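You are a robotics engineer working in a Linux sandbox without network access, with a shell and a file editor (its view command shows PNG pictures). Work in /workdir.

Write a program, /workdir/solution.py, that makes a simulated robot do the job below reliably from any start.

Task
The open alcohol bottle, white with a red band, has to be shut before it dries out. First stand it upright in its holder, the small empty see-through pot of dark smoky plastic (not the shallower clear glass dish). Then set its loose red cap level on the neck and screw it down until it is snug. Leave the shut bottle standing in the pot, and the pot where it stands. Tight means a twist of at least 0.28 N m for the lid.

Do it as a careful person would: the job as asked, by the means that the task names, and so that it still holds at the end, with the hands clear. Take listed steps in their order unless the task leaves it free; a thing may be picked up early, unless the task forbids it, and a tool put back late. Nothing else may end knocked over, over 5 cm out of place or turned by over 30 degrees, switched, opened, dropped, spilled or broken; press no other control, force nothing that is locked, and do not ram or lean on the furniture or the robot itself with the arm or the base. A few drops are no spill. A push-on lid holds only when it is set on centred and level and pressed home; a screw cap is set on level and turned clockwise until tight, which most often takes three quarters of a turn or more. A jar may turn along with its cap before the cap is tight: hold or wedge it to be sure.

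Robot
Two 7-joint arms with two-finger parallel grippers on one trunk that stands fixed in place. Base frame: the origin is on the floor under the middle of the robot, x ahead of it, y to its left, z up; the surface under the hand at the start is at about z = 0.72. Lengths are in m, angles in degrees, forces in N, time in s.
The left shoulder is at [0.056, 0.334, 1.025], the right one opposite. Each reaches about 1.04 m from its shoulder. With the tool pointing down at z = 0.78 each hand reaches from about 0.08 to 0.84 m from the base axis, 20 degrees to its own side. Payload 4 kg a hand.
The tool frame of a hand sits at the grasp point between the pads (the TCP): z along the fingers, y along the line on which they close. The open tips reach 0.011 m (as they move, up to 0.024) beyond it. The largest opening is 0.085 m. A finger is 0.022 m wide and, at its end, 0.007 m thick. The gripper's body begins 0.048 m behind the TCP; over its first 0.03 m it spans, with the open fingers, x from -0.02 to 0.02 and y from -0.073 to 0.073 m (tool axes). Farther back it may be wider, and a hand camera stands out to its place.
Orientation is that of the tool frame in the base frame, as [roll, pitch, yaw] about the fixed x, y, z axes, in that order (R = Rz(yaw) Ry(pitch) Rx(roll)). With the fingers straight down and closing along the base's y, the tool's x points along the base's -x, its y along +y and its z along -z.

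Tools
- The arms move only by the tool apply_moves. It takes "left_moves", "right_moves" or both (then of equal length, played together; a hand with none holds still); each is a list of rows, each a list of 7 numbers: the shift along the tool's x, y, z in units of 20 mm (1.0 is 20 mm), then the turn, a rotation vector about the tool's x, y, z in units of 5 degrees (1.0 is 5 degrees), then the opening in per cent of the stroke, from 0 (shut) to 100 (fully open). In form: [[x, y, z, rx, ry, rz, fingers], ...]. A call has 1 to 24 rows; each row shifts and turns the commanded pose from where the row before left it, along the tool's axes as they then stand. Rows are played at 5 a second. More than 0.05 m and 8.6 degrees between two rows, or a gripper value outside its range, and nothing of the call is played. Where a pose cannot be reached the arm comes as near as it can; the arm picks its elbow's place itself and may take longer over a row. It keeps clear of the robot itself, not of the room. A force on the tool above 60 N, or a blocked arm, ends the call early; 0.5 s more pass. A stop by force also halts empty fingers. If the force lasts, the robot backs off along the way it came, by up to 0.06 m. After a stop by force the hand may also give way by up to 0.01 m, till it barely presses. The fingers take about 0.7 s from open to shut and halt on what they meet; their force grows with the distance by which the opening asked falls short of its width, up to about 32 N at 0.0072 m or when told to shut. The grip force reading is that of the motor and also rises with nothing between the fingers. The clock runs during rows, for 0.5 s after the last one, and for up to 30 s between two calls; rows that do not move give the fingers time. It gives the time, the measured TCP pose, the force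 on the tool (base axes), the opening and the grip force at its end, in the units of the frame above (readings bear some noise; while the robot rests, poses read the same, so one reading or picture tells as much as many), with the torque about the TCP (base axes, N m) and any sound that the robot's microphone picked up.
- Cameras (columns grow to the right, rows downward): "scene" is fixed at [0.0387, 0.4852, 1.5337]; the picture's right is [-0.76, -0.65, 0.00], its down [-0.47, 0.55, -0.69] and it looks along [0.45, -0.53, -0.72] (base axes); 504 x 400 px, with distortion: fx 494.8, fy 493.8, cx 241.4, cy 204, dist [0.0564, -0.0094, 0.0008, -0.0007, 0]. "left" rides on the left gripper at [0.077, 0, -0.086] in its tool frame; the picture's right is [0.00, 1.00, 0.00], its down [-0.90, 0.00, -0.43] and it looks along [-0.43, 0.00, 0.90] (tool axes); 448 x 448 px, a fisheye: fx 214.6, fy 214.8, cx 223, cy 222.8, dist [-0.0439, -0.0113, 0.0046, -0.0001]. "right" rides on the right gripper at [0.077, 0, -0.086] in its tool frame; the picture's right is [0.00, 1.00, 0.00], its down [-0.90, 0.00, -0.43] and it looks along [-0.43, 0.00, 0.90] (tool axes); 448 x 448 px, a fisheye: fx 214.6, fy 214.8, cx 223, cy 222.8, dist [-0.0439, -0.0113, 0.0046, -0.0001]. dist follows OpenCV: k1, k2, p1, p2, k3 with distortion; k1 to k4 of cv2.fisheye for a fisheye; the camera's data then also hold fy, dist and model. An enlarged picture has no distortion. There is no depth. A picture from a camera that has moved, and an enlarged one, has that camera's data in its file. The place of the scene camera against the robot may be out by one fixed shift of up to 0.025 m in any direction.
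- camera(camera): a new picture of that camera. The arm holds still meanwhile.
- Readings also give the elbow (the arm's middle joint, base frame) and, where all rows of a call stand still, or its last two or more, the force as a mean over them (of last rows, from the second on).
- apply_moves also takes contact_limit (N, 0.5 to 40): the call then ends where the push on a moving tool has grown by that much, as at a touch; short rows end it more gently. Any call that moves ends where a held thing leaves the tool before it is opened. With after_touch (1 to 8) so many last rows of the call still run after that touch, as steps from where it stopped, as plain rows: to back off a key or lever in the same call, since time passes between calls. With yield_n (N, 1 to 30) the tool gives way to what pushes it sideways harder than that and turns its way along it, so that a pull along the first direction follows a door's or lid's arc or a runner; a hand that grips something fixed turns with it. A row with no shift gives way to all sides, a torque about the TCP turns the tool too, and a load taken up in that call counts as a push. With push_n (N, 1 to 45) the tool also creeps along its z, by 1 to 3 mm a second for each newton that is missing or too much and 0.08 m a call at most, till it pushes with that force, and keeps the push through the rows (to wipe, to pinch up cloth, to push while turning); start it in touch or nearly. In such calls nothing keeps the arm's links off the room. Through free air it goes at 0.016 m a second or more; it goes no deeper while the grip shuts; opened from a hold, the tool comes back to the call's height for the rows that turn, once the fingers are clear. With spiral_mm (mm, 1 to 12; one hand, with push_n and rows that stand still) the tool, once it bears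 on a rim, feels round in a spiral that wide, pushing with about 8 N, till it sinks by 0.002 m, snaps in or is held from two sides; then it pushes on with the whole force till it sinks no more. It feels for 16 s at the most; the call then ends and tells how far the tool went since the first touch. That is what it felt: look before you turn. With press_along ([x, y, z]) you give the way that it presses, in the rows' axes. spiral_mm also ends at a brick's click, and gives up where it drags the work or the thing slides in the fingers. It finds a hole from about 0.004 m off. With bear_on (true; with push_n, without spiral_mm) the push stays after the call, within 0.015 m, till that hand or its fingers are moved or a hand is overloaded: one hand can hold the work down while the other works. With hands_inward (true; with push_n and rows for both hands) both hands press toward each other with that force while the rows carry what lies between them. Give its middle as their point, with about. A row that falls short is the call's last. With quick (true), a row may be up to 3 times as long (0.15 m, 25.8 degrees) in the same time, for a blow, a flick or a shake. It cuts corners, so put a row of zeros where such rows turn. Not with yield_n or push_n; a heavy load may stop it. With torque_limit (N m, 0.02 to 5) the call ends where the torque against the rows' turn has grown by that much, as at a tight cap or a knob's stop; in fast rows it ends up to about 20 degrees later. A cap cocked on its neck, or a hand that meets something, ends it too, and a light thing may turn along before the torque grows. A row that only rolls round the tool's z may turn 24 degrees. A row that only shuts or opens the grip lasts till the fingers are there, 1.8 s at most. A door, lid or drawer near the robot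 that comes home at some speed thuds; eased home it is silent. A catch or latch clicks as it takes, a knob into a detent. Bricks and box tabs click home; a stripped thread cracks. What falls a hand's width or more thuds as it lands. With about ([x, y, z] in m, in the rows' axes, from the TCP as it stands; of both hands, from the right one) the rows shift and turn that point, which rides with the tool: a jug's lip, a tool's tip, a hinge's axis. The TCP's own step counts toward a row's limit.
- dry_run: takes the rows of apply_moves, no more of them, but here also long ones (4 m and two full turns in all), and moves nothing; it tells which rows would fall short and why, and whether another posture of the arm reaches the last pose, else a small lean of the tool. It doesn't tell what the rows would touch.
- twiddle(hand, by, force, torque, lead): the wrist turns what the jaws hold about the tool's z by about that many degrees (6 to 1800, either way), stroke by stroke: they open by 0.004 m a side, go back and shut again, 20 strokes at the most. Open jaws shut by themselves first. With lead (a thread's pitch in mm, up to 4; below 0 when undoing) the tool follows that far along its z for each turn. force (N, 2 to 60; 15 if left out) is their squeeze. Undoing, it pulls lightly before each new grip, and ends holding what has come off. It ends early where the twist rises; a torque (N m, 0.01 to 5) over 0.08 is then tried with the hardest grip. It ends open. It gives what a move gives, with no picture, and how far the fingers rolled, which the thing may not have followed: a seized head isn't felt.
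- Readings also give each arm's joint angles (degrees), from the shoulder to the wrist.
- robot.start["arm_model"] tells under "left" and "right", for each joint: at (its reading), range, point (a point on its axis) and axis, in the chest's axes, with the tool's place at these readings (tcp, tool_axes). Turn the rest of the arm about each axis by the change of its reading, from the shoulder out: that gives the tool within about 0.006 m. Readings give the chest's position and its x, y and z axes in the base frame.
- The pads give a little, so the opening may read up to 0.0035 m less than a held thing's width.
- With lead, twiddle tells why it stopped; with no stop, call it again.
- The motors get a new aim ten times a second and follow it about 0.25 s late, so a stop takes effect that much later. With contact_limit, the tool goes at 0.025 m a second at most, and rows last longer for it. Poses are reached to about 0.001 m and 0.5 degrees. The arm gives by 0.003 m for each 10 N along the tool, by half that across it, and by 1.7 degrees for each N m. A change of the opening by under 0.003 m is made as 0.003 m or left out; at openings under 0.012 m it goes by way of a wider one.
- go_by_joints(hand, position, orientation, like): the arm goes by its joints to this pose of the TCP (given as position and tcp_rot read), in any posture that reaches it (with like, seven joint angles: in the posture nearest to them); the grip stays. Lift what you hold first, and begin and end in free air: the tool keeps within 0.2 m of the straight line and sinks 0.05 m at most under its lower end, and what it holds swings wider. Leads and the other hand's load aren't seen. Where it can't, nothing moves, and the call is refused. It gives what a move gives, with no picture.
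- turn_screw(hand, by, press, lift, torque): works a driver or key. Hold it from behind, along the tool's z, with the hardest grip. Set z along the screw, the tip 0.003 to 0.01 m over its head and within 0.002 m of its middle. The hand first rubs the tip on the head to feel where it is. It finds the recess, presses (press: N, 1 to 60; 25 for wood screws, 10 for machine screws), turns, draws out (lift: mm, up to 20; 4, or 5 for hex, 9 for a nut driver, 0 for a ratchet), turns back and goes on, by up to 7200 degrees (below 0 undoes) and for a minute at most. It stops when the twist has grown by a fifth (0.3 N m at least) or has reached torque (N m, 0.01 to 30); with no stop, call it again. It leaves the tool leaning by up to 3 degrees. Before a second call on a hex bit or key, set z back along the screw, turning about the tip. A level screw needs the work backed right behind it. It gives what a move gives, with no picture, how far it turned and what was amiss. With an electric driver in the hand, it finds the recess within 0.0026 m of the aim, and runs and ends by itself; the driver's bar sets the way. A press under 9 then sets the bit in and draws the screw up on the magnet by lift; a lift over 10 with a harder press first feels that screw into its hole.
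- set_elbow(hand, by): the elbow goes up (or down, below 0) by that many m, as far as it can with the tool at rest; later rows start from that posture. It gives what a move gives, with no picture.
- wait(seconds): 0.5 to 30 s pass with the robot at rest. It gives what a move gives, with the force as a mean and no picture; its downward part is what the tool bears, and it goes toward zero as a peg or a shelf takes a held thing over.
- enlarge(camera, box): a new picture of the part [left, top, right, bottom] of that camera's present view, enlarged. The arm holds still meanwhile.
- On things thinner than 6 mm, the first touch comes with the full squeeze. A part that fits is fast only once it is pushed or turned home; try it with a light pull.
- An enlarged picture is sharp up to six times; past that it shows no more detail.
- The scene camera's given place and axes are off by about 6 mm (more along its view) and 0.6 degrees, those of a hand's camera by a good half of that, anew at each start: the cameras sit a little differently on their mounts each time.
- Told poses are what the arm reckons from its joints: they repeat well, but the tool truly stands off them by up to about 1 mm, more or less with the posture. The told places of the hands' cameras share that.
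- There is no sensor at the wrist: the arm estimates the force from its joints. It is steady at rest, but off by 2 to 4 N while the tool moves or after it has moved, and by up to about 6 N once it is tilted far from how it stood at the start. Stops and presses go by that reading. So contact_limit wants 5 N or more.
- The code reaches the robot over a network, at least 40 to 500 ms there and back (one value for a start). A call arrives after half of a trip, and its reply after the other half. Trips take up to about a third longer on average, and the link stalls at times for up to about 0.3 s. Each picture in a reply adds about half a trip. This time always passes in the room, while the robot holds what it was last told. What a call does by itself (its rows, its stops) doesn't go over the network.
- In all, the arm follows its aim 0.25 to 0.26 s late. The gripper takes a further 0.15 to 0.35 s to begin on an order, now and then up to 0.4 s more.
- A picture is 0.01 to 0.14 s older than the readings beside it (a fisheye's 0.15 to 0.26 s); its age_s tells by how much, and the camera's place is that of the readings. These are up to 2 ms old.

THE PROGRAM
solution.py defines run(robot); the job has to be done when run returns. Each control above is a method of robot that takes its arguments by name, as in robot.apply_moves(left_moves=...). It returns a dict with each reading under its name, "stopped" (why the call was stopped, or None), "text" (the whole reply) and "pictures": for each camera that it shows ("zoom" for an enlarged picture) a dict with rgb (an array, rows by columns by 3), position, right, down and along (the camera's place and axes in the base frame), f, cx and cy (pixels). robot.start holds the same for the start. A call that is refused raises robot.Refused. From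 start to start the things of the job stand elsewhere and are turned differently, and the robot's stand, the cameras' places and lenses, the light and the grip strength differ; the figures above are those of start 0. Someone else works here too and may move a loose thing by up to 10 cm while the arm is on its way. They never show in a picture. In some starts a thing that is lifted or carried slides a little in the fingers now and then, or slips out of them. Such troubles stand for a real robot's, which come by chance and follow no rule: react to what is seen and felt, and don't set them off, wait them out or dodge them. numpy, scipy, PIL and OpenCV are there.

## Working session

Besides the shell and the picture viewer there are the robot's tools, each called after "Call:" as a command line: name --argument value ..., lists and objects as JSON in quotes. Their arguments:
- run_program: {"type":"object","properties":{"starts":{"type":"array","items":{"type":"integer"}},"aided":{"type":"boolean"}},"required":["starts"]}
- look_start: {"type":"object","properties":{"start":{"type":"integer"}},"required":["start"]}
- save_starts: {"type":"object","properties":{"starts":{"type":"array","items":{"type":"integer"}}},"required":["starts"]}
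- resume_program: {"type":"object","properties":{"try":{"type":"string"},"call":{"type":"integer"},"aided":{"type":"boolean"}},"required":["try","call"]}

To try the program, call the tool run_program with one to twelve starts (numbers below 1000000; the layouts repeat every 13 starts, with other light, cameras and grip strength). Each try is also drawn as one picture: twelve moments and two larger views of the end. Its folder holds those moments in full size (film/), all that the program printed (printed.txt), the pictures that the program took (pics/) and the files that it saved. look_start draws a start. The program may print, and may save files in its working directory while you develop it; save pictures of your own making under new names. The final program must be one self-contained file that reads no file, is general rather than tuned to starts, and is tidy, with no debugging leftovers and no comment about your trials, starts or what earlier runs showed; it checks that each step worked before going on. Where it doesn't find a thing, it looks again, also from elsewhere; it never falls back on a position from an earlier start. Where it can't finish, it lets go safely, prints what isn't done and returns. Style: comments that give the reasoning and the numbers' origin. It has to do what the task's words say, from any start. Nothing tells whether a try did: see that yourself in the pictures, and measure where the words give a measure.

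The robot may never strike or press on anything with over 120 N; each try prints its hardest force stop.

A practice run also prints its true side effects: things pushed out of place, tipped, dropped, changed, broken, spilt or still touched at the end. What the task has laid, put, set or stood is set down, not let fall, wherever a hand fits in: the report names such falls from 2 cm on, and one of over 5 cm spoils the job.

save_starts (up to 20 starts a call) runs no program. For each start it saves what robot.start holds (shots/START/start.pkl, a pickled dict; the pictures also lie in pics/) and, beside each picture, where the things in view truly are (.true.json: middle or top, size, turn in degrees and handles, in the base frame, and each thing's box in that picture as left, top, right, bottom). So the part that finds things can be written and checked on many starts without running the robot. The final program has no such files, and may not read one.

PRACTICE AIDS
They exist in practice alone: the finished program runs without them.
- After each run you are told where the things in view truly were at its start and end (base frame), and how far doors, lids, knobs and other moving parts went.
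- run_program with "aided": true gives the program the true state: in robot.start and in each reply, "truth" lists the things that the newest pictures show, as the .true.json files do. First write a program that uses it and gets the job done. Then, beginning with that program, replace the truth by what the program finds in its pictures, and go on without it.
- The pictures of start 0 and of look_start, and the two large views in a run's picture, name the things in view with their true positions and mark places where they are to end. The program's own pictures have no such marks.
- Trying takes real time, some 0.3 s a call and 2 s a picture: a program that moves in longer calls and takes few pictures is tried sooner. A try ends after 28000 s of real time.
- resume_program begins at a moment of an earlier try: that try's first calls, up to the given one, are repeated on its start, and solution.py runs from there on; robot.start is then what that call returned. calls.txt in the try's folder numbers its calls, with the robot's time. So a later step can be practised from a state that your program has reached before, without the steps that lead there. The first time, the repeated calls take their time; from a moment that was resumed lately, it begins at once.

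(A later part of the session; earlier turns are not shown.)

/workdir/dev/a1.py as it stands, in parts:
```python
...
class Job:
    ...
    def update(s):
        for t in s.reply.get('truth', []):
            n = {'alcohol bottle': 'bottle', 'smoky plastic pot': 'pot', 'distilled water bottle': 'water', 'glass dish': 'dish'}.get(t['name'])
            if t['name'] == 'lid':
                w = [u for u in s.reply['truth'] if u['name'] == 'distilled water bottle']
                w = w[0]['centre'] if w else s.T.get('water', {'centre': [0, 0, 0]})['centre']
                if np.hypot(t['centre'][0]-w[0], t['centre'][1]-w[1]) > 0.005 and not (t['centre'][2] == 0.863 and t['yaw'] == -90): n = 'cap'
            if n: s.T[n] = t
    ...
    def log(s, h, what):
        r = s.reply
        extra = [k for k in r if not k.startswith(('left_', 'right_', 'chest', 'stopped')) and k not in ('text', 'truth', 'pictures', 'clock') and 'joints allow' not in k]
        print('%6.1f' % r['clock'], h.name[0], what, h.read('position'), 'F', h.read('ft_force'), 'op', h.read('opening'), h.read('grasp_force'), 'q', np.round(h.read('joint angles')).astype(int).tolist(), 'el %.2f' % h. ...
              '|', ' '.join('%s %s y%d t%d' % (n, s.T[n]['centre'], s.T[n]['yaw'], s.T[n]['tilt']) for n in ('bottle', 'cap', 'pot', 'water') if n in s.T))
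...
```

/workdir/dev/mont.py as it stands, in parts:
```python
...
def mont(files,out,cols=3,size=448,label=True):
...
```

```bash
cd /workdir; cat dev/base0.py; cat dev/kin.py; cat dev/summ.py; cat dev/mont.py
```

```text
import numpy as np, pickle, cv2
from scipy.spatial.transform import Rotation as Rot

def pose(r, h):
    return np.array(r[h+'_position'], float), Rot.from_euler('xyz', r[h+'_tcp_rot'], degrees=True).as_matrix()

def tool(az, tilt=0.0):
    return Rot.from_euler('z', az, degrees=True).as_matrix() @ Rot.from_euler('y', -tilt, degrees=True).as_matrix() @ np.diag([-1., 1, -1])
def side(phi, dip): return tool(phi+180, -(90-dip))
def at(p, z): return np.array([p[0], p[1], z])

class Bot:
    def __init__(s, robot):
        s.robot = robot; s.r = robot.start
        s.grip = {h: (100. if s.r[h+'_opening'] > 0.08 else 0.) for h in ('left', 'right')}
        s.n = 0
        s.cmd = {h: pose(s.r, h) for h in ('left', 'right')}
    def rows(s, h, p, R, step=0.04, astep=8.0, grip=None):
        p0, R0 = s.cmd[h]
        if p is None: p = p0
        if R is None: R = R0
        rv = Rot.from_matrix(R0.T @ R).as_rotvec()
        n = max(1, int(np.ceil(max(np.linalg.norm(p-p0)/step, np.degrees(np.linalg.norm(rv))/astep))))
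        out = []
        if grip is not None: s.grip[h] = grip
        for i in range(n):
            Ri = R0 @ Rot.from_rotvec(rv*i/n).as_matrix()
            out.append([*map(float, Ri.T @ (p-p0)/n/0.02), *map(float, np.degrees(rv)/n/5), float(s.grip[h])])
        s.cmd[h] = (p, R)
        return out
    def move(s, h, p=None, R=None, step=0.04, astep=8.0, grip=None, **kw):
        rows = s.rows(h, None if p is None else np.array(p, float), R, step, astep, grip)
        for i in range(0, len(rows), 24):
            s.r = s.robot.apply_moves(**{h+'_moves': rows[i:i+24]}, **kw)
            if s.r['stopped']:
                s.cmd[h] = pose(s.r, h); break
        s.log(h, 'move', p)
        q, Q = pose(s.r, h)
        if np.linalg.norm(q-s.cmd[h][0]) > 0.006 or Rot.from_matrix(Q.T@s.cmd[h][1]).magnitude() > 0.25:
            print(s.r['text']); raise RuntimeError('short')
        return s.r
    def log(s, h, what, p=None):
        r = s.r
        extra = {k: v for k, v in r.items() if not k.startswith(('left_', 'right_', 'chest')) and k not in ('text', 'truth', 'pictures', 'clock', 'stopped') and 'joints allow' not in k}
        print(what, h, None if p is None else np.round(p, 4), 't', r['clock'], 'pos', r[h+'_position'], r[h+'_tcp_rot'], 'F', r[h+'_ft_force'], 'M', r[h+'_moment'], 'op', r[h+'_opening'], r[h+'_grasp_force'], 'q', np.round(r[h+'_joint angles']).astype(int).tolist(), 'el', r[h+'_elbow'], 'STOP' if r['stopped'] else '', r['stopped'] or '', extra)
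        s.truth()
    def truth(s):
        print('      TRUE', [(t['name'][:3], t['centre'], t['yaw'], t['tilt']) for t in s.r.get('truth', []) if t['name'] in ('alcohol bottle', 'lid', 'smoky plastic pot') and not (t['name']=='lid' and t['yaw']==-90 and t['centre'][2]==0.863)])
    def fingers(s, h, g, n=1):
        s.grip[h] = g
        s.r = s.robot.apply_moves(**{h+'_moves': [[0, 0, 0, 0, 0, 0, g]]*n})
        s.log(h, 'grip')
    def save(s, name, r):
        pickle.dump(r, open(name+'.pkl', 'wb'))

def project(pic, P):
    P = np.atleast_2d(P) - pic['position']
    x, y, z = P @ pic['right'], P @ pic['down'], P @ pic['along']
    d = pic.get('dist')
    if pic.get('model') == 'fisheye':
        r = np.hypot(x, y); th = np.arctan2(r, z)
        k = th*(1+d[0]*th**2+d[1]*th**4+d[2]*th**6+d[3]*th**8)/np.maximum(r, 1e-9)
        u, v = x*k, y*k
    else:
        u, v = x/z, y/z
        if d is not None:
            r2 = u*u+v*v; k = 1+d[0]*r2+d[1]*r2**2+d[4]*r2**3
            u, v = u*k+2*d[2]*u*v+d[3]*(r2+2*u*u), v*k+d[2]*(r2+2*v*v)+2*d[3]*u*v
    return np.stack([pic['f']*u+pic['cx'], pic.get('fy', pic['f'])*v+pic['cy']], -1)

def true(r, name):
    return [t for t in r['truth'] if t['name'] == name]

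def show(robot, cam='scene'):
    return robot.camera(camera=cam)
class Arm:
    def __init__(s, start, h):
        m = start['arm_model'][h]
        A = np.array(start['chest axes'], float).T; c = np.array(start['chest position'], float)
        s.q0 = np.radians(m['at']); s.lim = np.radians(m['range'])
        s.pts = c + np.array(m['point']) @ A.T
        s.axes = np.array(m['axis']) @ A.T; s.axes /= np.linalg.norm(s.axes, axis=1)[:, None]
        s.p0, s.R0 = pose(start, h)
        s.h = h
    def fk(s, q):
        R, t = np.eye(3), np.zeros(3); P, A = [], []
        for p, a, d in zip(s.pts, s.axes, q - s.q0):
            P.append(R @ p + t); A.append(R @ a)
            Q = cv2.Rodrigues(a*d)[0]
            t = R @ (p - Q @ p) + t; R = R @ Q
        return R @ s.p0 + t, R @ s.R0, np.array(P), np.array(A)
    def ik(s, p, R, q, elbow=None, it=60):
        q = np.array(q, float)
        for i in range(it):
            pp, RR, P, A = s.fk(q)
            e = np.r_[p - pp, 0.3*cv2.Rodrigues(R @ RR.T)[0].ravel()]
            J = np.vstack([np.cross(A, pp - P).T, 0.3*A.T])
            if elbow is not None:
                Je = np.cross(A, P[3]-P).T; Je[:, 3:] = 0
                w = 0.3 if i < it-20 else 0.0
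                J = np.vstack([J, w*0.1*Je]); e = np.r_[e, w*0.1*(elbow-P[3])]
            dq = np.linalg.solve(J.T @ J + 1e-4*np.eye(7), J.T @ e)
            q = q + dq*min(1, 0.4/np.abs(dq).max())
        pp, RR, P, A = s.fk(q)
        q = (q+np.pi) % (2*np.pi) - np.pi
        return q, np.linalg.norm(p-pp), P
import json,pickle,numpy as np,cv2,sys
for s in range(20):
    T={}
    for c in ['scene','left','right']:
        for t in json.load(open(f'shots/{s}/pics/000_{c}.true.json'))['things']:
            T[(t['name'],tuple(t.get('centre',t.get('top'))))]=t
    st=pickle.load(open(f'shots/{s}/start.pkl','rb'))
    print('==',s,'L',st['left_position'],st['left_tcp_rot'],'R',st['right_position'],st['right_tcp_rot'],'chest',st['chest position'],'cam',st['pictures']['scene']['position'],st['pictures']['scene']['f'],st['pictures']['scene']['rgb'].shape)
    for (n,c),t in T.items():
        if any(k in n for k in ['bottle','lid','pot','dish','jar']):
            print('   ',n,c,t['size'],t.get('tilt'),t.get('foot_top_z'))
    print('    others:',[n for (n,c) in T if not any(k in n for k in ['bottle','lid','pot','dish','jar'])])
import sys,cv2,numpy as np
def mont(files,out,cols=3,size=448,label=True):
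    ims=[]
    for f in files:
        im=cv2.imread(f) if isinstance(f,str) else f
        k=size/max(im.shape[:2]); im=cv2.resize(im,None,fx=k,fy=k,interpolation=cv2.INTER_AREA if k<1 else cv2.INTER_CUBIC)
        c=np.zeros((size,size,3),np.uint8); c[:im.shape[0],:im.shape[1]]=im[:size,:size]
        if label and isinstance(f,str): cv2.putText(c,f.split('/')[-3][-10:]+' '+f.split('/')[-1][:-4] if f.count('/')>1 else f,(3,14),0,0.45,(0,255,255),1)
        ims.append(c)
    while len(ims)%cols: ims.append(np.zeros_like(ims[0]))
    cv2.imwrite(out,np.vstack([np.hstack(ims[i:i+cols]) for i in range(0,len(ims),cols)]))
if __name__=='__main__':
    mont(sys.argv[4:],sys.argv[1],int(sys.argv[2]),int(sys.argv[3]))
```

```bash
cd /workdir; for s in 5 12; do echo == $s; cut -c1-420 runs/010_start$s/log.txt | tail -12; cat runs/010_start$s/printed.txt | tail -5; done
```

```text
== 5
bottle plan (0.03, 0, np.float64(7.105329109237452), np.float64(66.30995650886787), [(0.03, np.float64(7.105329109237452), 0.03, 0.025), (0.03, np.float64(66.30995650886787), 0.03, 0.025)])
  20.5 l move az 246 t 0 err 0.9 0.3 [0.4451, 0.31, 0.9807] F [0.1, -0.6, -0.3] op 0.0852 0.1 q [17, 14, 18, 103, -5, 63, -64] el 1.43   | bottle [0.383, -0.092, 0.794] y-144 t0 cap [0.47, -0.12, 0.728] y90 t0 pot [0.476, 0.381, 0.745] y80 t0 water [0.598, -0.115, 0.794] y-90 t0
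  28.4 l move az 7 t 0 err 0.9 0.4 [0.3821, -0.092, 0.98] F [-1.3, -1.9, 0.7] op 0.0852 0.0 q [33, 38, -37, 72, 22, 77, 104] el 1.36   | bottle [0.383, -0.092, 0.794] y-144 t0 cap [0.47, -0.12, 0.728] y90 t0 pot [0.476, 0.381, 0.745] y80 t0 water [0.598, -0.115, 0.794] y-90 t0
  29.6 l move az 7 t 0 err 1.5 0.3 [0.3817, -0.0917, 0.9107] F [0.7, -1.0, 0.5] op 0.0852 0.0 q [33, 42, -35, 79, 25, 67, 102] el 1.34   | bottle [0.383, -0.092, 0.794] y-144 t0 cap [0.47, -0.12, 0.728] y90 t0 pot [0.476, 0.381, 0.745] y80 t0 water [0.598, -0.115, 0.794] y-90 t0
  32.5 l move az 7 t 0 err 0.8 0.3 [0.3823, -0.0916, 0.8252] F [-2.7, -1.6, -1.2] op 0.0852 0.1 q [34, 48, -32, 85, 29, 56, 98] el 1.31   | bottle [0.383, -0.092, 0.794] y-144 t0 cap [0.47, -0.12, 0.728] y90 t0 pot [0.476, 0.381, 0.745] y80 t0 water [0.598, -0.115, 0.794] y-90 t0
  34.6 l fingers [0.3825, -0.0916, 0.8257] F [-2.5, -2.0, -1.1] op 0.0504 26.5 q [34, 48, -32, 85, 29, 56, 98] el 1.31   | bottle [0.383, -0.092, 0.794] y-144 t0 cap [0.47, -0.12, 0.728] y90 t0 pot [0.476, 0.381, 0.745] y80 t0 water [0.598, -0.115, 0.794] y-90 t0
  36.7 l move az 7 t 0 err 1.2 0.4 [0.3819, -0.0918, 0.8297] F [-1.2, -1.1, -1.7] op 0.0516 0.8 q [34, 48, -33, 85, 28, 56, 98] el 1.31   | bottle [0.382, -0.092, 0.797] y-144 t0 cap [0.47, -0.12, 0.728] y90 t0 pot [0.476, 0.381, 0.745] y80 t0 water [0.598, -0.115, 0.794] y-90 t0
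  38.3 l move az 7 t 0 err 1.1 0.2 [0.3819, -0.0917, 0.8787] F [-0.1, -0.1, 0.2] op 0.0235 16.5 q [33, 44, -34, 82, 26, 63, 100] el 1.33 stopped in row 5 (left hand): the held thing left the tool; the commanded pose is now the measured one  | bottle [0.382, -0.092, 0.794] y-144 t1 cap [0.47, -0.12, 0.728] y90 t0 pot [0.476, 0.381, 0.745] y80 t0 water [0.598, -0.115, 0.794] y-90 t0
  40.1 l move az 19 t 0 err 1.7 0.3 [0.4002, 0.0035, 0.8905] F [-1.4, -1.1, -2.9] op 0.024 26.5 q [22, 36, -34, 94, 23, 57, 97] el 1.37   | bottle [0.401, 0.003, 0.806] y-132 t1 cap [0.47, -0.12, 0.728] y90 t0 pot [0.476, 0.381, 0.745] y80 t0 water [0.598, -0.115, 0.794] y-90 t0
TROUBLE dropped bottle
  42.8 l end [0.4, 0.0032, 0.8903] F [-1.3, -1.1, -2.6] op 0.024 26.8 q [22, 36, -34, 94, 23, 57, 97] el 1.37   | bottle [0.401, 0.002, 0.806] y-132 t1 cap [0.47, -0.12, 0.728] y90 t0 pot [0.476, 0.381, 0.745] y80 t0 water [0.598, -0.115, 0.794] y-90 t0
  42.8 r end [0.36, -0.5802, 1.0495] F [-0.7, 1.7, 0.5] op 0.0852 0.1 q [-63, 14, -29, 92, 7, 76, 83] el 1.43   | bottle [0.401, 0.002, 0.806] y-132 t1 cap [0.47, -0.12, 0.728] y90 t0 pot [0.476, 0.381, 0.745] y80 t0 water [0.598, -0.115, 0.794] y-90 t0
TROUBLE dropped bottle

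== 12
bottle plan (0.03, 0, np.float64(27.110597767654404), np.float64(51.541087599829446), [(0.03, np.float64(27.110597767654404), 0.03, 0.025), (0.03, np.float64(51.541087599829446), 0.03, 0.025)])
  15.8 l move az 232 t 0 err 0.4 0.1 [0.4021, 0.2171, 0.9801] F [0.8, -1.3, 0.0] op 0.0853 0.1 q [25, 11, 8, 107, -2, 62, -68] el 1.44   | bottle [0.51, 0.044, 0.794] y-55 t0 cap [0.47, -0.17, 0.728] y90 t0 pot [0.45, 0.277, 0.745] y127 t0 water [0.635, -0.106, 0.794] y-90 t0
  22.6 l move az 27 t 0 err 0.4 0.2 [0.5102, 0.0442, 0.9797] F [-0.2, -0.6, -0.6] op 0.0853 0.1 q [14, 37, -34, 72, 20, 76, 106] el 1.36   | bottle [0.51, 0.044, 0.794] y-55 t0 cap [0.47, -0.17, 0.728] y90 t0 pot [0.45, 0.277, 0.745] y127 t0 water [0.635, -0.106, 0.794] y-90 t0
  23.6 l move az 27 t 0 err 0.4 0.2 [0.51, 0.0437, 0.9097] F [-0.7, 0.5, 0.3] op 0.0853 0.1 q [15, 41, -32, 79, 23, 66, 103] el 1.34   | bottle [0.51, 0.044, 0.794] y-55 t0 cap [0.47, -0.17, 0.728] y90 t0 pot [0.45, 0.277, 0.745] y127 t0 water [0.635, -0.106, 0.794] y-90 t0
  25.8 l move az 27 t 0 err 0.5 0.2 [0.51, 0.0437, 0.8246] F [0.4, -0.2, 0.8] op 0.0853 0.0 q [16, 47, -29, 85, 26, 55, 100] el 1.31   | bottle [0.51, 0.044, 0.794] y-55 t0 cap [0.47, -0.17, 0.728] y90 t0 pot [0.45, 0.277, 0.745] y127 t0 water [0.635, -0.106, 0.794] y-90 t0
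  27.9 l fingers [0.5098, 0.0436, 0.8249] F [0.2, 0.3, 1.0] op 0.05 35.6 q [16, 47, -29, 85, 26, 55, 100] el 1.31   | bottle [0.51, 0.044, 0.794] y-54 t0 cap [0.47, -0.17, 0.728] y90 t0 pot [0.45, 0.277, 0.745] y127 t0 water [0.635, -0.106, 0.794] y-90 t0
  29.4 l move az 27 t 0 err 0.9 0.2 [0.5097, 0.0438, 0.8292] F [0.5, -0.2, -3.0] op 0.05 36.0 q [16, 47, -30, 85, 26, 55, 100] el 1.31   | bottle [0.509, 0.045, 0.798] y-54 t0 cap [0.47, -0.17, 0.728] y90 t0 pot [0.45, 0.277, 0.745] y127 t0 water [0.635, -0.106, 0.794] y-90 t0
  30.8 l move az 27 t 0 err 0.5 0.3 [0.5095, 0.0438, 0.8819] F [-0.4, -0.8, -1.0] op 0.0235 17.7 q [15, 43, -32, 82, 24, 62, 102] el 1.34 stopped in row 5 (left hand): the held thing left the tool; the commanded pose is now the measured one  | bottle [0.507, 0.04, 0.795] y-52 t3 cap [0.47, -0.17, 0.728] y90 t0 pot [0.45, 0.277, 0.745] y127 t0 water [0.635, -0.106, 0.794] y-90 t0
  32.2 l move az 35 t 0 err 1.2 0.5 [0.489, 0.1215, 0.8906] F [-0.8, -0.8, -1.1] op 0.0235 38.3 q [6, 36, -31, 93, 22, 57, 100] el 1.37   | bottle [0.488, 0.117, 0.804] y-44 t3 cap [0.47, -0.17, 0.728] y90 t0 pot [0.45, 0.277, 0.745] y127 t0 water [0.635, -0.106, 0.794] y-90 t0
TROUBLE dropped bottle
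  34.8 l end [0.4894, 0.1218, 0.8898] F [0.5, -0.6, -1.1] op 0.0235 37.4 q [6, 36, -31, 93, 22, 57, 100] el 1.37   | bottle [0.488, 0.118, 0.803] y-44 t3 cap [0.47, -0.17, 0.728] y90 t0 pot [0.45, 0.277, 0.745] y127 t0 water [0.635, -0.106, 0.794] y-90 t0
  34.8 r end [0.3596, -0.5803, 1.0495] F [1.2, 0.7, -0.7] op 0.0853 0.1 q [-28, 12, 15, 93, -3, 76, 94] el 1.44   | bottle [0.488, 0.118, 0.803] y-44 t3 cap [0.47, -0.17, 0.728] y90 t0 pot [0.45, 0.277, 0.745] y127 t0 water [0.635, -0.106, 0.794] y-90 t0
TROUBLE dropped bottle
```

```bash
cd /workdir; for s in 6 10; do echo == $s; cut -c1-420 runs/010_start$s/log.txt | tail -8; done
```

```text
== 6
  38.4 l fingers [0.4578, 0.1972, 0.8283] F [0.2, 0.4, 2.2] op 0.0851 0.0 q [152, -73, 88, 111, 73, 86, 56] el 1.15   | bottle [0.458, 0.198, 0.798] y-78 t0 cap [0.42, -0.12, 0.728] y90 t0 pot [0.458, 0.198, 0.745] y21 t0 water [0.528, -0.115, 0.794] y-90 t0
  40.0 l move az 41 t 0 err 1.2 0.3 [0.4574, 0.1976, 0.9208] F [-1.6, -0.2, 1.1] op 0.0851 0.1 q [151, -65, 80, 104, 63, 93, 61] el 1.21   | bottle [0.458, 0.198, 0.798] y-78 t0 cap [0.42, -0.12, 0.728] y90 t0 pot [0.458, 0.198, 0.745] y21 t0 water [0.528, -0.115, 0.794] y-90 t0
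cap plan (0.03, 0, np.float64(8.351354816731089), np.float64(41.00545579772401), [(0.03, np.float64(8.351354816731089), 0.03, 0.025), (0.03, np.float64(41.00545579772401), 0.03, 0.025)])
  41.3 l move az 41 t 0 err 0.9 0.3 [0.4575, 0.1977, 0.9803] F [0.0, 0.8, -0.6] op 0.0512 0.1 q [151, -60, 76, 98, 58, 98, 64] el 1.24   | bottle [0.458, 0.198, 0.798] y-78 t0 cap [0.42, -0.12, 0.728] y90 t0 pot [0.458, 0.198, 0.745] y21 t0 water [0.528, -0.115, 0.794] y-90 t0
  43.3 l move az 8 t 0 err 155.2 16.0 [0.4384, 0.0341, 0.9799] F [-0.3, 0.1, 1.4] op 0.0512 0.0 q [175, -53, 93, 86, 53, 90, 75] el 1.28  [('left hand out of reach, approached as far as the arm can', 'row 5 (row 5: joint 1 at its end (1 is at the shoulder); short by 0.035 m and 4.0 degrees)')] | bottle [0.458, 0.198, 0.798] y-78 t0 cap [0.42, -0.12, 0.728] y90 t0 pot [0.458, 0.198, 0.745] y21 t0 water [0.528, -0.115,
TROUBLE short
  45.9 l end [0.4384, 0.0339, 0.9798] F [-0.3, 0.1, 1.4] op 0.0512 0.2 q [175, -53, 93, 86, 53, 90, 75] el 1.28   | bottle [0.458, 0.198, 0.798] y-78 t0 cap [0.42, -0.12, 0.728] y90 t0 pot [0.458, 0.198, 0.745] y21 t0 water [0.528, -0.115, 0.794] y-90 t0
  45.9 r end [0.3599, -0.5804, 1.0487] F [-0.5, -0.1, -2.9] op 0.0851 0.1 q [-27, 12, 16, 93, -3, 76, 95] el 1.44   | bottle [0.458, 0.198, 0.798] y-78 t0 cap [0.42, -0.12, 0.728] y90 t0 pot [0.458, 0.198, 0.745] y21 t0 water [0.528, -0.115, 0.794] y-90 t0
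== 10
   5.6 r move az -129 t 0 err 0.1 0.2 [0.3599, -0.58, 1.0499] F [0.8, -0.1, -0.5] op 0.0853 0.0 q [-7, 13, 42, 94, -9, 77, 101] el 1.43   | bottle [0.441, 0.131, 0.794] y-131 t0 cap [0.47, -0.07, 0.728] y90 t0 pot [0.412, 0.433, 0.745] y-28 t0 water [0.549, -0.065, 0.794] y-90 t0
   9.1 l move az 76 t 0 err 0.9 0.2 [0.4314, 0.5082, 0.9806] F [-3.1, 0.5, 1.2] op 0.0853 0.1 q [25, 53, 103, 100, -52, 94, -175] el 1.27   | bottle [0.441, 0.131, 0.794] y-131 t0 cap [0.47, -0.07, 0.728] y90 t0 pot [0.412, 0.433, 0.745] y-28 t0 water [0.549, -0.065, 0.794] y-90 t0
  10.4 l move az 76 t 0 err 0.8 0.1 [0.4317, 0.5079, 0.9305] F [-2.8, -2.0, 3.4] op 0.0853 0.0 q [24, 56, 99, 105, -56, 89, -173] el 1.25   | bottle [0.441, 0.131, 0.794] y-131 t0 cap [0.47, -0.07, 0.728] y90 t0 pot [0.412, 0.433, 0.745] y-28 t0 water [0.549, -0.065, 0.794] y-90 t0
  12.6 l move az 76 t 0 err 1.1 0.3 [0.4308, 0.5072, 0.981] F [-2.3, -3.2, 2.0] op 0.0853 0.0 q [25, 53, 103, 100, -51, 94, -175] el 1.27   | bottle [0.441, 0.131, 0.794] y-131 t0 cap [0.47, -0.07, 0.728] y90 t0 pot [0.412, 0.433, 0.745] y-28 t0 water [0.549, -0.065, 0.794] y-90 t0
  14.1 l move az 256 t 0 err 148.5 165.5 [0.4264, 0.4958, 0.9754] F [-1.5, -1.5, 0.3] op 0.0853 0.0 q [19, 73, 124, 102, -63, 117, -175] el 1.14  [('left hand out of reach, approached as far as the arm can', 'row 3 (row 3: joint 6, 7 at its end (1 is at the shoulder); short by 0.007 m and 8.0 degrees)')] | bottle [0.441, 0.131, 0.794] y-131 t0 cap [0.47, -0.07, 0.728] y90 t0 pot [0.412, 0.433, 0.745] y-28 t0 water [0
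TROUBLE short
  16.9 l end [0.4264, 0.4958, 0.9757] F [-1.5, -1.5, 0.4] op 0.0853 0.0 q [19, 73, 124, 102, -63, 117, -175] el 1.15   | bottle [0.441, 0.131, 0.794] y-131 t0 cap [0.47, -0.07, 0.728] y90 t0 pot [0.412, 0.433, 0.745] y-28 t0 water [0.549, -0.065, 0.794] y-90 t0
  16.9 r end [0.3602, -0.5796, 1.0499] F [1.0, -0.2, -0.5] op 0.0853 0.0 q [-7, 13, 42, 94, -9, 77, 101] el 1.43   | bottle [0.441, 0.131, 0.794] y-131 t0 cap [0.47, -0.07, 0.728] y90 t0 pot [0.412, 0.433, 0.745] y-28 t0 water [0.549, -0.065, 0.794] y-90 t0
```

```bash
cd /workdir; python3 -c "
import pickle,numpy as np
for s in range(20):
    st=pickle.load(open(f'shots/{s}/start.pkl','rb'))
    print(s,*[(np.round(st[h+'_position'],2).tolist(),round(st[h+'_tcp_rot'][2]),np.round(st[h+'_joint angles']).astype(int).tolist(),round(st[h+'_elbow'][2],2)) for h in ('left','right')], np.round(st['chest position'],3))
print(st['arm_model']['left']['range'],st['arm_model']['right']['range'])
"; for s in 1 4 7 9 11; do echo == $s; grep TQ runs/010_start$s/log.txt | awk '{printf "%s:%s/%s(%s) ", $2,$3,$4,$6}'; echo; done
```

```text
0 ([0.52, 0.35, 1.02], -180, [-43, 46, -83, 83, 46, 90, 143], 1.32) ([0.52, -0.16, 1.0], -180, [-2, 32, -38, 79, 19, 75, 144], 1.39) [0.    0.    1.025]
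1 ([0.45, 0.3, 1.09], -180, [-44, 26, -75, 84, 26, 88, 150], 1.4) ([0.53, -0.11, 1.01], -180, [8, 34, -30, 72, 16, 78, 143], 1.38) [ 0.    -0.     1.025]
2 ([0.52, 0.16, 1.03], 180, [-4, 31, -41, 76, 20, 81, 144], 1.39) ([0.44, -0.32, 1.09], -180, [-53, 32, -90, 87, 32, 92, 145], 1.38) [-0.     0.     1.025]
3 ([0.51, 0.18, 1.04], 180, [-6, 29, -41, 76, 19, 81, 146], 1.39) ([0.5, -0.21, 1.02], 180, [-22, 34, -63, 84, 31, 80, 138], 1.37) [-0.     0.     1.025]
4 ([0.5, 0.22, 1.05], -180, [-24, 35, -68, 80, 32, 86, 137], 1.37) ([0.43, -0.16, 1.09], -180, [-8, 18, -45, 83, 12, 84, 144], 1.43) [ 0.    -0.     1.025]
5 ([0.52, 0.16, 1.02], 180, [-1, 30, -35, 77, 17, 78, 146], 1.39) ([0.42, -0.2, 1.08], -180, [-26, 19, -64, 88, 17, 84, 142], 1.42) [-0.     0.     1.025]
6 ([0.44, 0.32, 1.08], 180, [127, -44, 76, 91, 43, 99, 131], 1.33) ([0.44, -0.12, 1.1], 180, [14, 19, -22, 75, 7, 88, 145], 1.42) [-0.    -0.     1.025]
7 ([0.48, 0.34, 1.02], -180, [-42, 28, -62, 90, 26, 78, 157], 1.4) ([0.45, -0.07, 1.02], 180, [19, 25, -22, 81, 10, 75, 138], 1.41) [-0.     0.     1.025]
8 ([0.46, 0.29, 1.1], -180, [-27, 17, -45, 81, 12, 87, 163], 1.43) ([0.44, -0.13, 1.05], 180, [1, 22, -39, 85, 14, 78, 139], 1.42) [-0.     0.     1.025]
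9 ([0.43, 0.15, 1.06], -180, [2, 17, -31, 86, 9, 80, 146], 1.43) ([0.51, -0.19, 1.02], 180, [-10, 30, -45, 80, 22, 78, 144], 1.39) [ 0.    -0.     1.025]
10 ([0.43, 0.45, 1.11], -180, [9, 11, 35, 85, -6, 86, -154], 1.44) ([0.38, -0.02, 1.02], -180, [41, 19, -4, 87, 2, 73, 135], 1.42) [ 0.    -0.     1.025]
11 ([0.44, 0.15, 1.06], -180, [-4, 19, -41, 85, 13, 80, 142], 1.42) ([0.49, -0.23, 1.02], 180, [-26, 32, -64, 85, 29, 80, 140], 1.38) [0.    0.    1.025]
12 ([0.49, 0.24, 1.03], 180, [-14, 22, -36, 86, 13, 76, 156], 1.42) ([0.45, -0.1, 1.06], -180, [15, 22, -24, 79, 9, 81, 142], 1.42) [-0.     0.     1.025]
13 ([0.5, 0.22, 1.04], 180, [-7, 23, -30, 82, 12, 78, 156], 1.41) ([0.45, -0.1, 1.05], -180, [9, 23, -32, 81, 13, 79, 138], 1.41) [-0.     0.     1.025]
14 ([0.48, 0.26, 1.07], -180, [-27, 24, -56, 83, 20, 84, 152], 1.41) ([0.52, -0.15, 1.02], -180, [-3, 32, -41, 75, 20, 80, 143], 1.39) [0.    0.    1.025]
15 ([0.44, 0.13, 1.06], -180, [6, 20, -30, 83, 10, 80, 143], 1.42) ([0.46, -0.29, 1.03], 180, [-44, 39, -86, 93, 39, 86, 135], 1.36) [ 0.    -0.     1.025]
16 ([0.42, 0.19, 1.07], -180, [-8, 13, -36, 89, 8, 80, 151], 1.44) ([0.51, -0.19, 1.05], -180, [-15, 32, -57, 76, 26, 85, 141], 1.38) [-0.     0.     1.025]
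17 ([0.44, 0.15, 1.08], -180, [-3, 19, -41, 82, 12, 84, 142], 1.42) ([0.49, -0.25, 1.02], 180, [-30, 33, -68, 87, 31, 81, 140], 1.38) [-0.     0.     1.025]
18 ([0.53, 0.27, 1.0], -180, [-29, 39, -65, 82, 35, 81, 143], 1.35) ([0.44, -0.14, 1.05], 180, [-1, 20, -39, 86, 12, 79, 142], 1.42) [0.    0.    1.025]
19 ([0.5, 0.38, 1.01], 180, [36, 30, 67, 90, -28, 79, -146], 1.39) ([0.45, -0.08, 1.06], -180, [22, 23, -17, 76, 7, 81, 142], 1.41) [-0.    -0.     1.025]
[[-175.0, 175.0], [-126.0, 126.0], [-175.0, 175.0], [2.0, 145.0], [-175.0, 175.0], [-117.0, 117.0], [-175.0, 175.0]] [[-175.0, 175.0], [-126.0, 126.0], [-175.0, 175.0], [2.0, 145.0], [-175.0, 175.0], [-117.0, 117.0], [-175.0, 175.0]]
== 1
30:-0.21/0.06(-11.0) 60:-0.22/0.0(-11.0) 90:-0.24/0.15(-11.0) 120:-0.22/0.07(-11.0) 150:-0.22/0.03(-11.0) 180:-0.21/0.24(-11.0) 210:-0.18/0.11(-11.0) 220:-0.18/0.12(-11.0) 225:-0.19/0.22(-11.0) 230:-0.16/-0.14(-11.0) 235:-0.18/-0.07(-11.0) 240:-0.15/0.16(-11.0) 245:-0.26/0.13(-11.0) 250:-0.36/0.2(-11.0) 255:-0.47/0.29(-12.0) 260:-0.57/0.44(-12.0) 265:-0.5/0.53(-12.0) 270:-0.55/0.52(-12.0) 275:-0.53/0.7(-12.0) 280:-0.63/0.52(-12.0) 285:-0.48/0.47(-12.0) 290:-0.77/0.7(-12.0) 295:-0.85/0.73(-12.0) 0:-0.1/-0.1(-11.0) 
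== 4
30:-0.54/0.12(36.0) 60:-0.52/0.08(36.0) 90:-0.56/-0.13(36.0) 120:-0.53/-0.07(36.0) 150:-0.55/-0.14(36.0) 180:-0.56/-0.15(36.0) 210:-0.56/-0.11(36.0) 220:-0.53/0.07(36.0) 225:-0.52/-0.1(36.0) 230:-0.54/-0.03(36.0) 235:-0.53/-0.18(36.0) 240:-0.58/-0.2(36.0) 245:-0.59/-0.05(36.0) 250:-0.72/-0.02(36.0) 255:-0.76/0.1(35.0) 260:-0.81/0.23(35.0) 265:-0.92/0.18(35.0) 270:-0.99/0.36(35.0) 275:-1.12/0.5(33.0) 280:-0.65/0.24(27.0) 285:-1.46/0.53(24.0) 290:-1.47/0.49(24.0) 295:-1.71/0.53(23.0) 0:-0.52/-0.33(25.0) 
== 7
30:-0.58/-0.09(-170.0) 60:-0.76/-0.05(-170.0) 90:-0.72/0.03(-170.0) 120:-0.67/-0.04(-170.0) 150:-0.67/-0.06(-170.0) 180:-0.57/-0.02(-170.0) 210:-0.46/0.05(-170.0) 220:-0.46/-0.02(-170.0) 225:-0.47/-0.04(-170.0) 230:-0.46/-0.03(-170.0) 235:-0.48/-0.06(-170.0) 240:-0.47/-0.18(-170.0) 245:-0.51/0.02(-170.0) 250:-0.6/0.1(-171.0) 255:-0.7/0.16(-171.0) 260:-0.79/0.29(-171.0) 265:-0.89/0.51(-171.0) 270:-0.94/0.38(-171.0) 275:-1.28/0.6(-172.0) 280:-1.41/0.81(-172.0) 285:-1.34/0.72(-175.0) 290:-1.12/0.55(180.0) 295:-0.81/0.22(174.0) 0:-0.32/-0.09(174.0) 
== 9
30:0.22/0.12(-178.0) 60:0.2/0.11(-178.0) 90:0.02/0.02(-178.0) 120:0.42/0.12(-178.0) 150:0.31/0.14(-178.0) 180:0.24/0.05(-178.0) 210:0.28/0.06(-178.0) 220:0.27/0.06(-178.0) 225:0.28/0.04(-178.0) 230:0.27/0.09(-178.0) 235:0.23/-0.03(-178.0) 240:0.31/0.01(-178.0) 245:0.24/0.02(-178.0) 250:0.1/0.26(-179.0) 255:0.01/0.26(-179.0) 260:-0.1/0.38(-179.0) 265:-0.18/0.52(-179.0) 270:-0.24/0.51(-179.0) 275:-0.11/0.52(178.0) 280:-0.48/0.83(174.0) 285:-0.67/1.0(173.0) 290:-0.72/0.79(174.0) 295:-0.63/0.78(174.0) 0:0.22/0.02(175.0) 
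== 11
30:0.5/0.06(-150.0) 60:0.48/0.0(-150.0) 90:0.47/-0.03(-150.0) 120:0.36/0.0(-150.0) 150:0.35/0.13(-150.0) 180:0.34/0.2(-150.0) 210:0.3/-0.13(-150.0) 220:0.26/-0.01(-150.0) 225:0.28/0.03(-150.0) 230:0.32/-0.03(-150.0) 235:0.27/0.0(-150.0) 240:0.28/0.01(-150.0) 245:0.22/-0.02(-150.0) 250:0.23/0.11(-150.0) 255:0.16/0.32(-150.0) 260:0.06/0.42(-150.0) 265:-0.05/0.41(-150.0) 270:-0.08/0.44(-151.0) 275:-0.32/0.39(-153.0) 280:-0.26/0.29(-158.0) 285:-0.49/0.83(-161.0) 290:-0.29/0.63(-161.0) 295:-0.15/0.42(-161.0) 0:0.58/-0.06(-160.0) 
```

```bash
cd /workdir; cat > dev/slide.py <<'E'
import re,sys,glob,numpy as np
for f in sorted(glob.glob('runs/010_*/log.txt')):
    prev=None;out=[];pt={}
    for l in open(f):
        m=re.match(r'\s*([\d.]+) ([lr]) (\w+).*?(\[[^\]]*\]) F .* op ([\d.]+) ([-\d.]+) q',l)
        if not m: continue
        T={n:np.array(eval(v)) for n,v in re.findall(r'(bottle|cap|pot|water) (\[[^\]]*\])',l.split('|')[-1])}
        p=np.array(eval(m[4]));op=float(m[5]);F=float(m[6])
        for n in ('bottle','cap'):
            if n in T and np.hypot(*(T[n]-p)[:2])<.01 and abs(T[n][2]-p[2])<.06 and op<(.053 if n=='bottle' else .033) and (op>.04)==(n=='bottle') and float(m[1])<110 and F>.5:
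                out.append('%s%s:%d/%d'%(n[0],m[1],round((p-T[n])[2]*1e3),F))
        for n in T:
            if n in pt and np.linalg.norm(T[n]-pt[n])>.006 and np.hypot(*(T[n]-p)[:2])>.02: out.append('MOVED %s %s %s'%(n,pt[n],T[n]))
        pt.update(T)
    print(f[5:16],' '.join(out)[:700])
E
python3 dev/slide.py
```

```text
010_start1/ b30.1:31/24 b31.7:31/24 b33.3:31/24 b34.8:31/24 b37.0:31/24 b38.4:31/24 b41.9:31/24 c54.8:18/25 c56.5:18/25 c57.8:18/24 c59.7:18/24 c61.1:18/24 c62.6:18/24 c64.0:18/25 c65.3:18/24 c68.9:18/24 b100.0:-3/24 c108.5:17/25
010_start10 
010_start11 b26.8:30/28 b28.2:30/28 b29.8:30/28 b31.3:30/28 b32.7:30/28 b33.9:30/28 b37.4:30/27 c49.8:18/29 c51.4:18/29 c52.7:18/29 c54.6:18/30 c55.9:18/30 c57.1:18/29 c58.4:17/29 c59.7:18/29 c63.0:18/29 b93.8:-3/29 c101.2:16/30
010_start12 b27.9:31/35 b29.4:31/36
010_start4/ b27.9:31/42 b30.1:31/42 b32.4:31/42 b34.0:31/42 b35.6:31/42 b36.7:31/42 b40.2:31/43 c54.5:18/43 c56.1:18/43 c57.4:18/43 c59.2:18/43 c60.8:19/43 c62.6:18/43 c64.2:18/43 c65.5:19/44 c69.1:19/43 b100.1:-2/40 c106.6:17/43
010_start5/ b34.6:32/26 b36.7:33/0
010_start6/ b26.9:30/41 b28.2:31/41 b29.8:30/41 b31.2:30/41 b32.6:31/40 b33.6:30/41 b37.0:30/41
010_start7/ b29.3:31/39 b30.8:30/39 b32.4:30/38 b33.9:30/38 b35.3:30/38 b36.8:30/37 b38.0:30/38 b41.6:31/38 c56.5:18/44 c58.2:18/44 c59.5:18/44 c61.3:19/43 c63.4:18/43 c65.2:18/43 c67.1:18/43 c68.4:18/43 c72.0:18/44 b101.2:-2/39 c107.3:17/43
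010_start8/ 
010_start9/ b34.4:31/35 b36.9:31/35 b38.7:31/35 b40.3:31/35 b42.0:31/35 b43.7:31/35 b45.8:31/35 b49.4:31/35 c66.9:19/40 c69.5:19/39 c70.9:19/39 c73.7:18/40 c75.7:19/39 c77.7:18/40 c79.7:19/39 c82.1:19/40 c85.5:19/39
```

```bash
cd /workdir; cat > dev/kshow.py <<'E'
import sys,pickle,glob,cv2,numpy as np
sys.path.insert(0,'dev')
from mont import mont
out,cols,size=sys.argv[1],int(sys.argv[2]),int(sys.argv[3])
ims=[]
for f in sys.argv[4:]:
    d=pickle.load(open(f,'rb')); im=np.ascontiguousarray(d['pic']['rgb'][...,::-1]).copy()
    cv2.putText(im,f.split('/')[-2][4:]+' '+f.split('/')[-1][:-4],(3,16),0,0.55,(0,255,255),1); ims.append(im)
mont(ims,out,cols,size)
E
ls runs/010_start1/*.pkl | xargs -n1 basename | tr '\n' ' '; python3 dev/kshow.py view/m.png 5 360 runs/010_start1/k0{00,01,02,03,04,05,06,07,08,09,10,11,12,13,14,15,16,17,18,19}*.pkl
```

```text
k000_park.pkl k001_pot.pkl k002_pot_z.pkl k003_pot.pkl k004_pot_z.pkl k005_bottle.pkl k006_bottle_z.pkl k007_gripped.pkl k008_gripped_z.pkl k009_held.pkl k010_held_z.pkl k011_neck.pkl k012_neck_z.pkl k013_capfar.pkl k014_cap.pkl k015_cap_z.pkl k016_capgripped.pkl k017_capgripped_z.pkl k018_capheld.pkl k019_capheld_z.pkl k020_capon.pkl k021_capon_z.pkl k022_capon.pkl k023_capon_z.pkl k024_side.pkl k025_side_z.pkl k026_holding.pkl k027_holding_z.pkl k028_capon2.pkl k029_capon2_z.pkl k030_tight.pkl k031_tight_z.pkl 
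```

View /workdir/view/m.png

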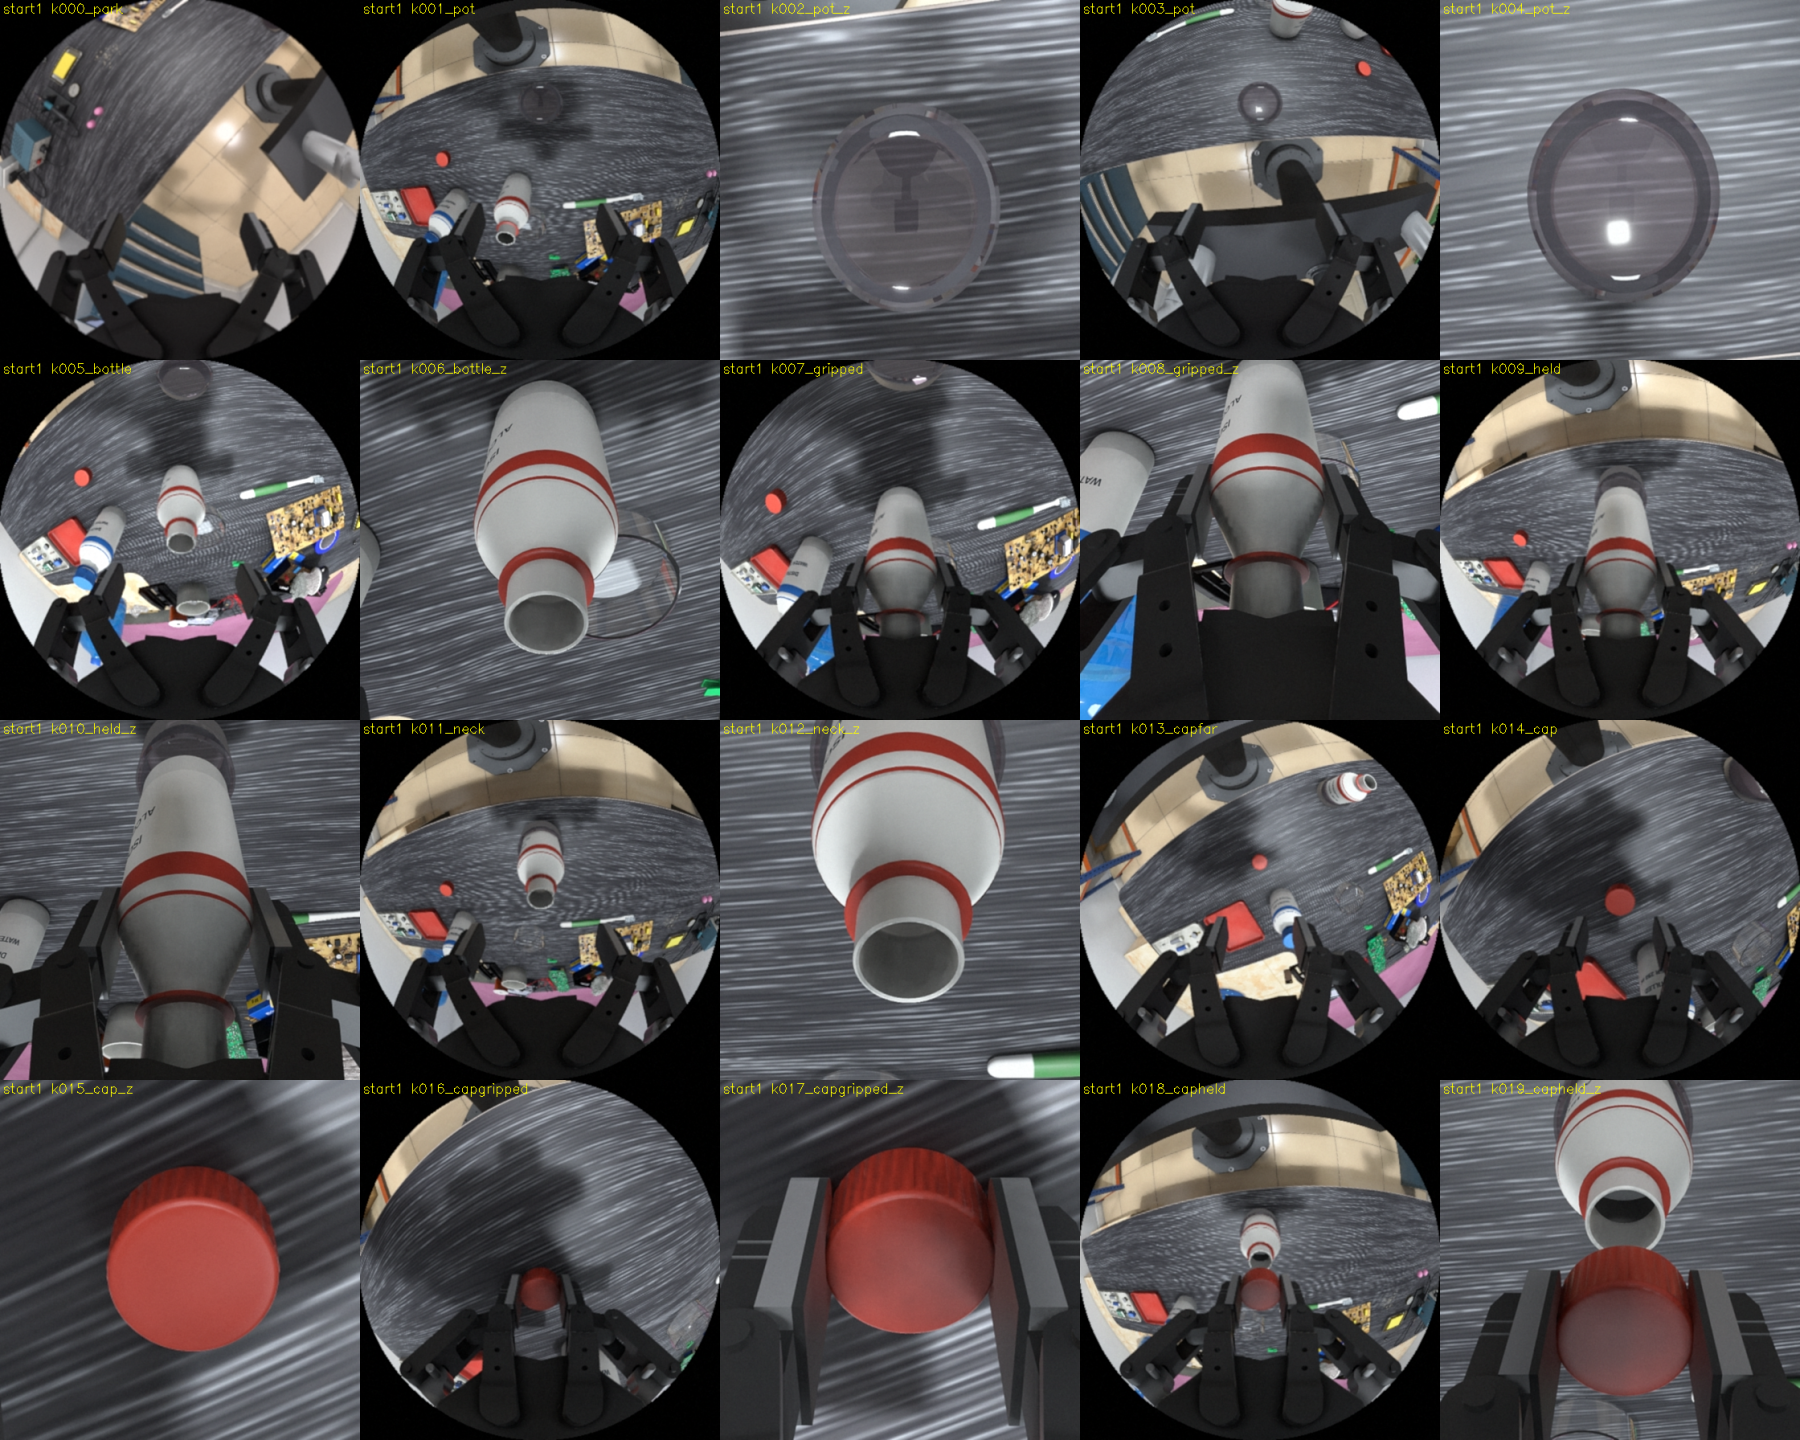

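```bash
cd /workdir; python3 dev/mont.py view/m.png 5 400 $(for s in $(seq 0 19); do echo shots/$s/pics/000_left.png; done); python3 dev/kshow.py view/m2.png 6 300 runs/0{09,10}_*/k002_pot_z.pkl runs/0{09,10}_*/k004_pot_z.pkl
```

```text
(no output)
```

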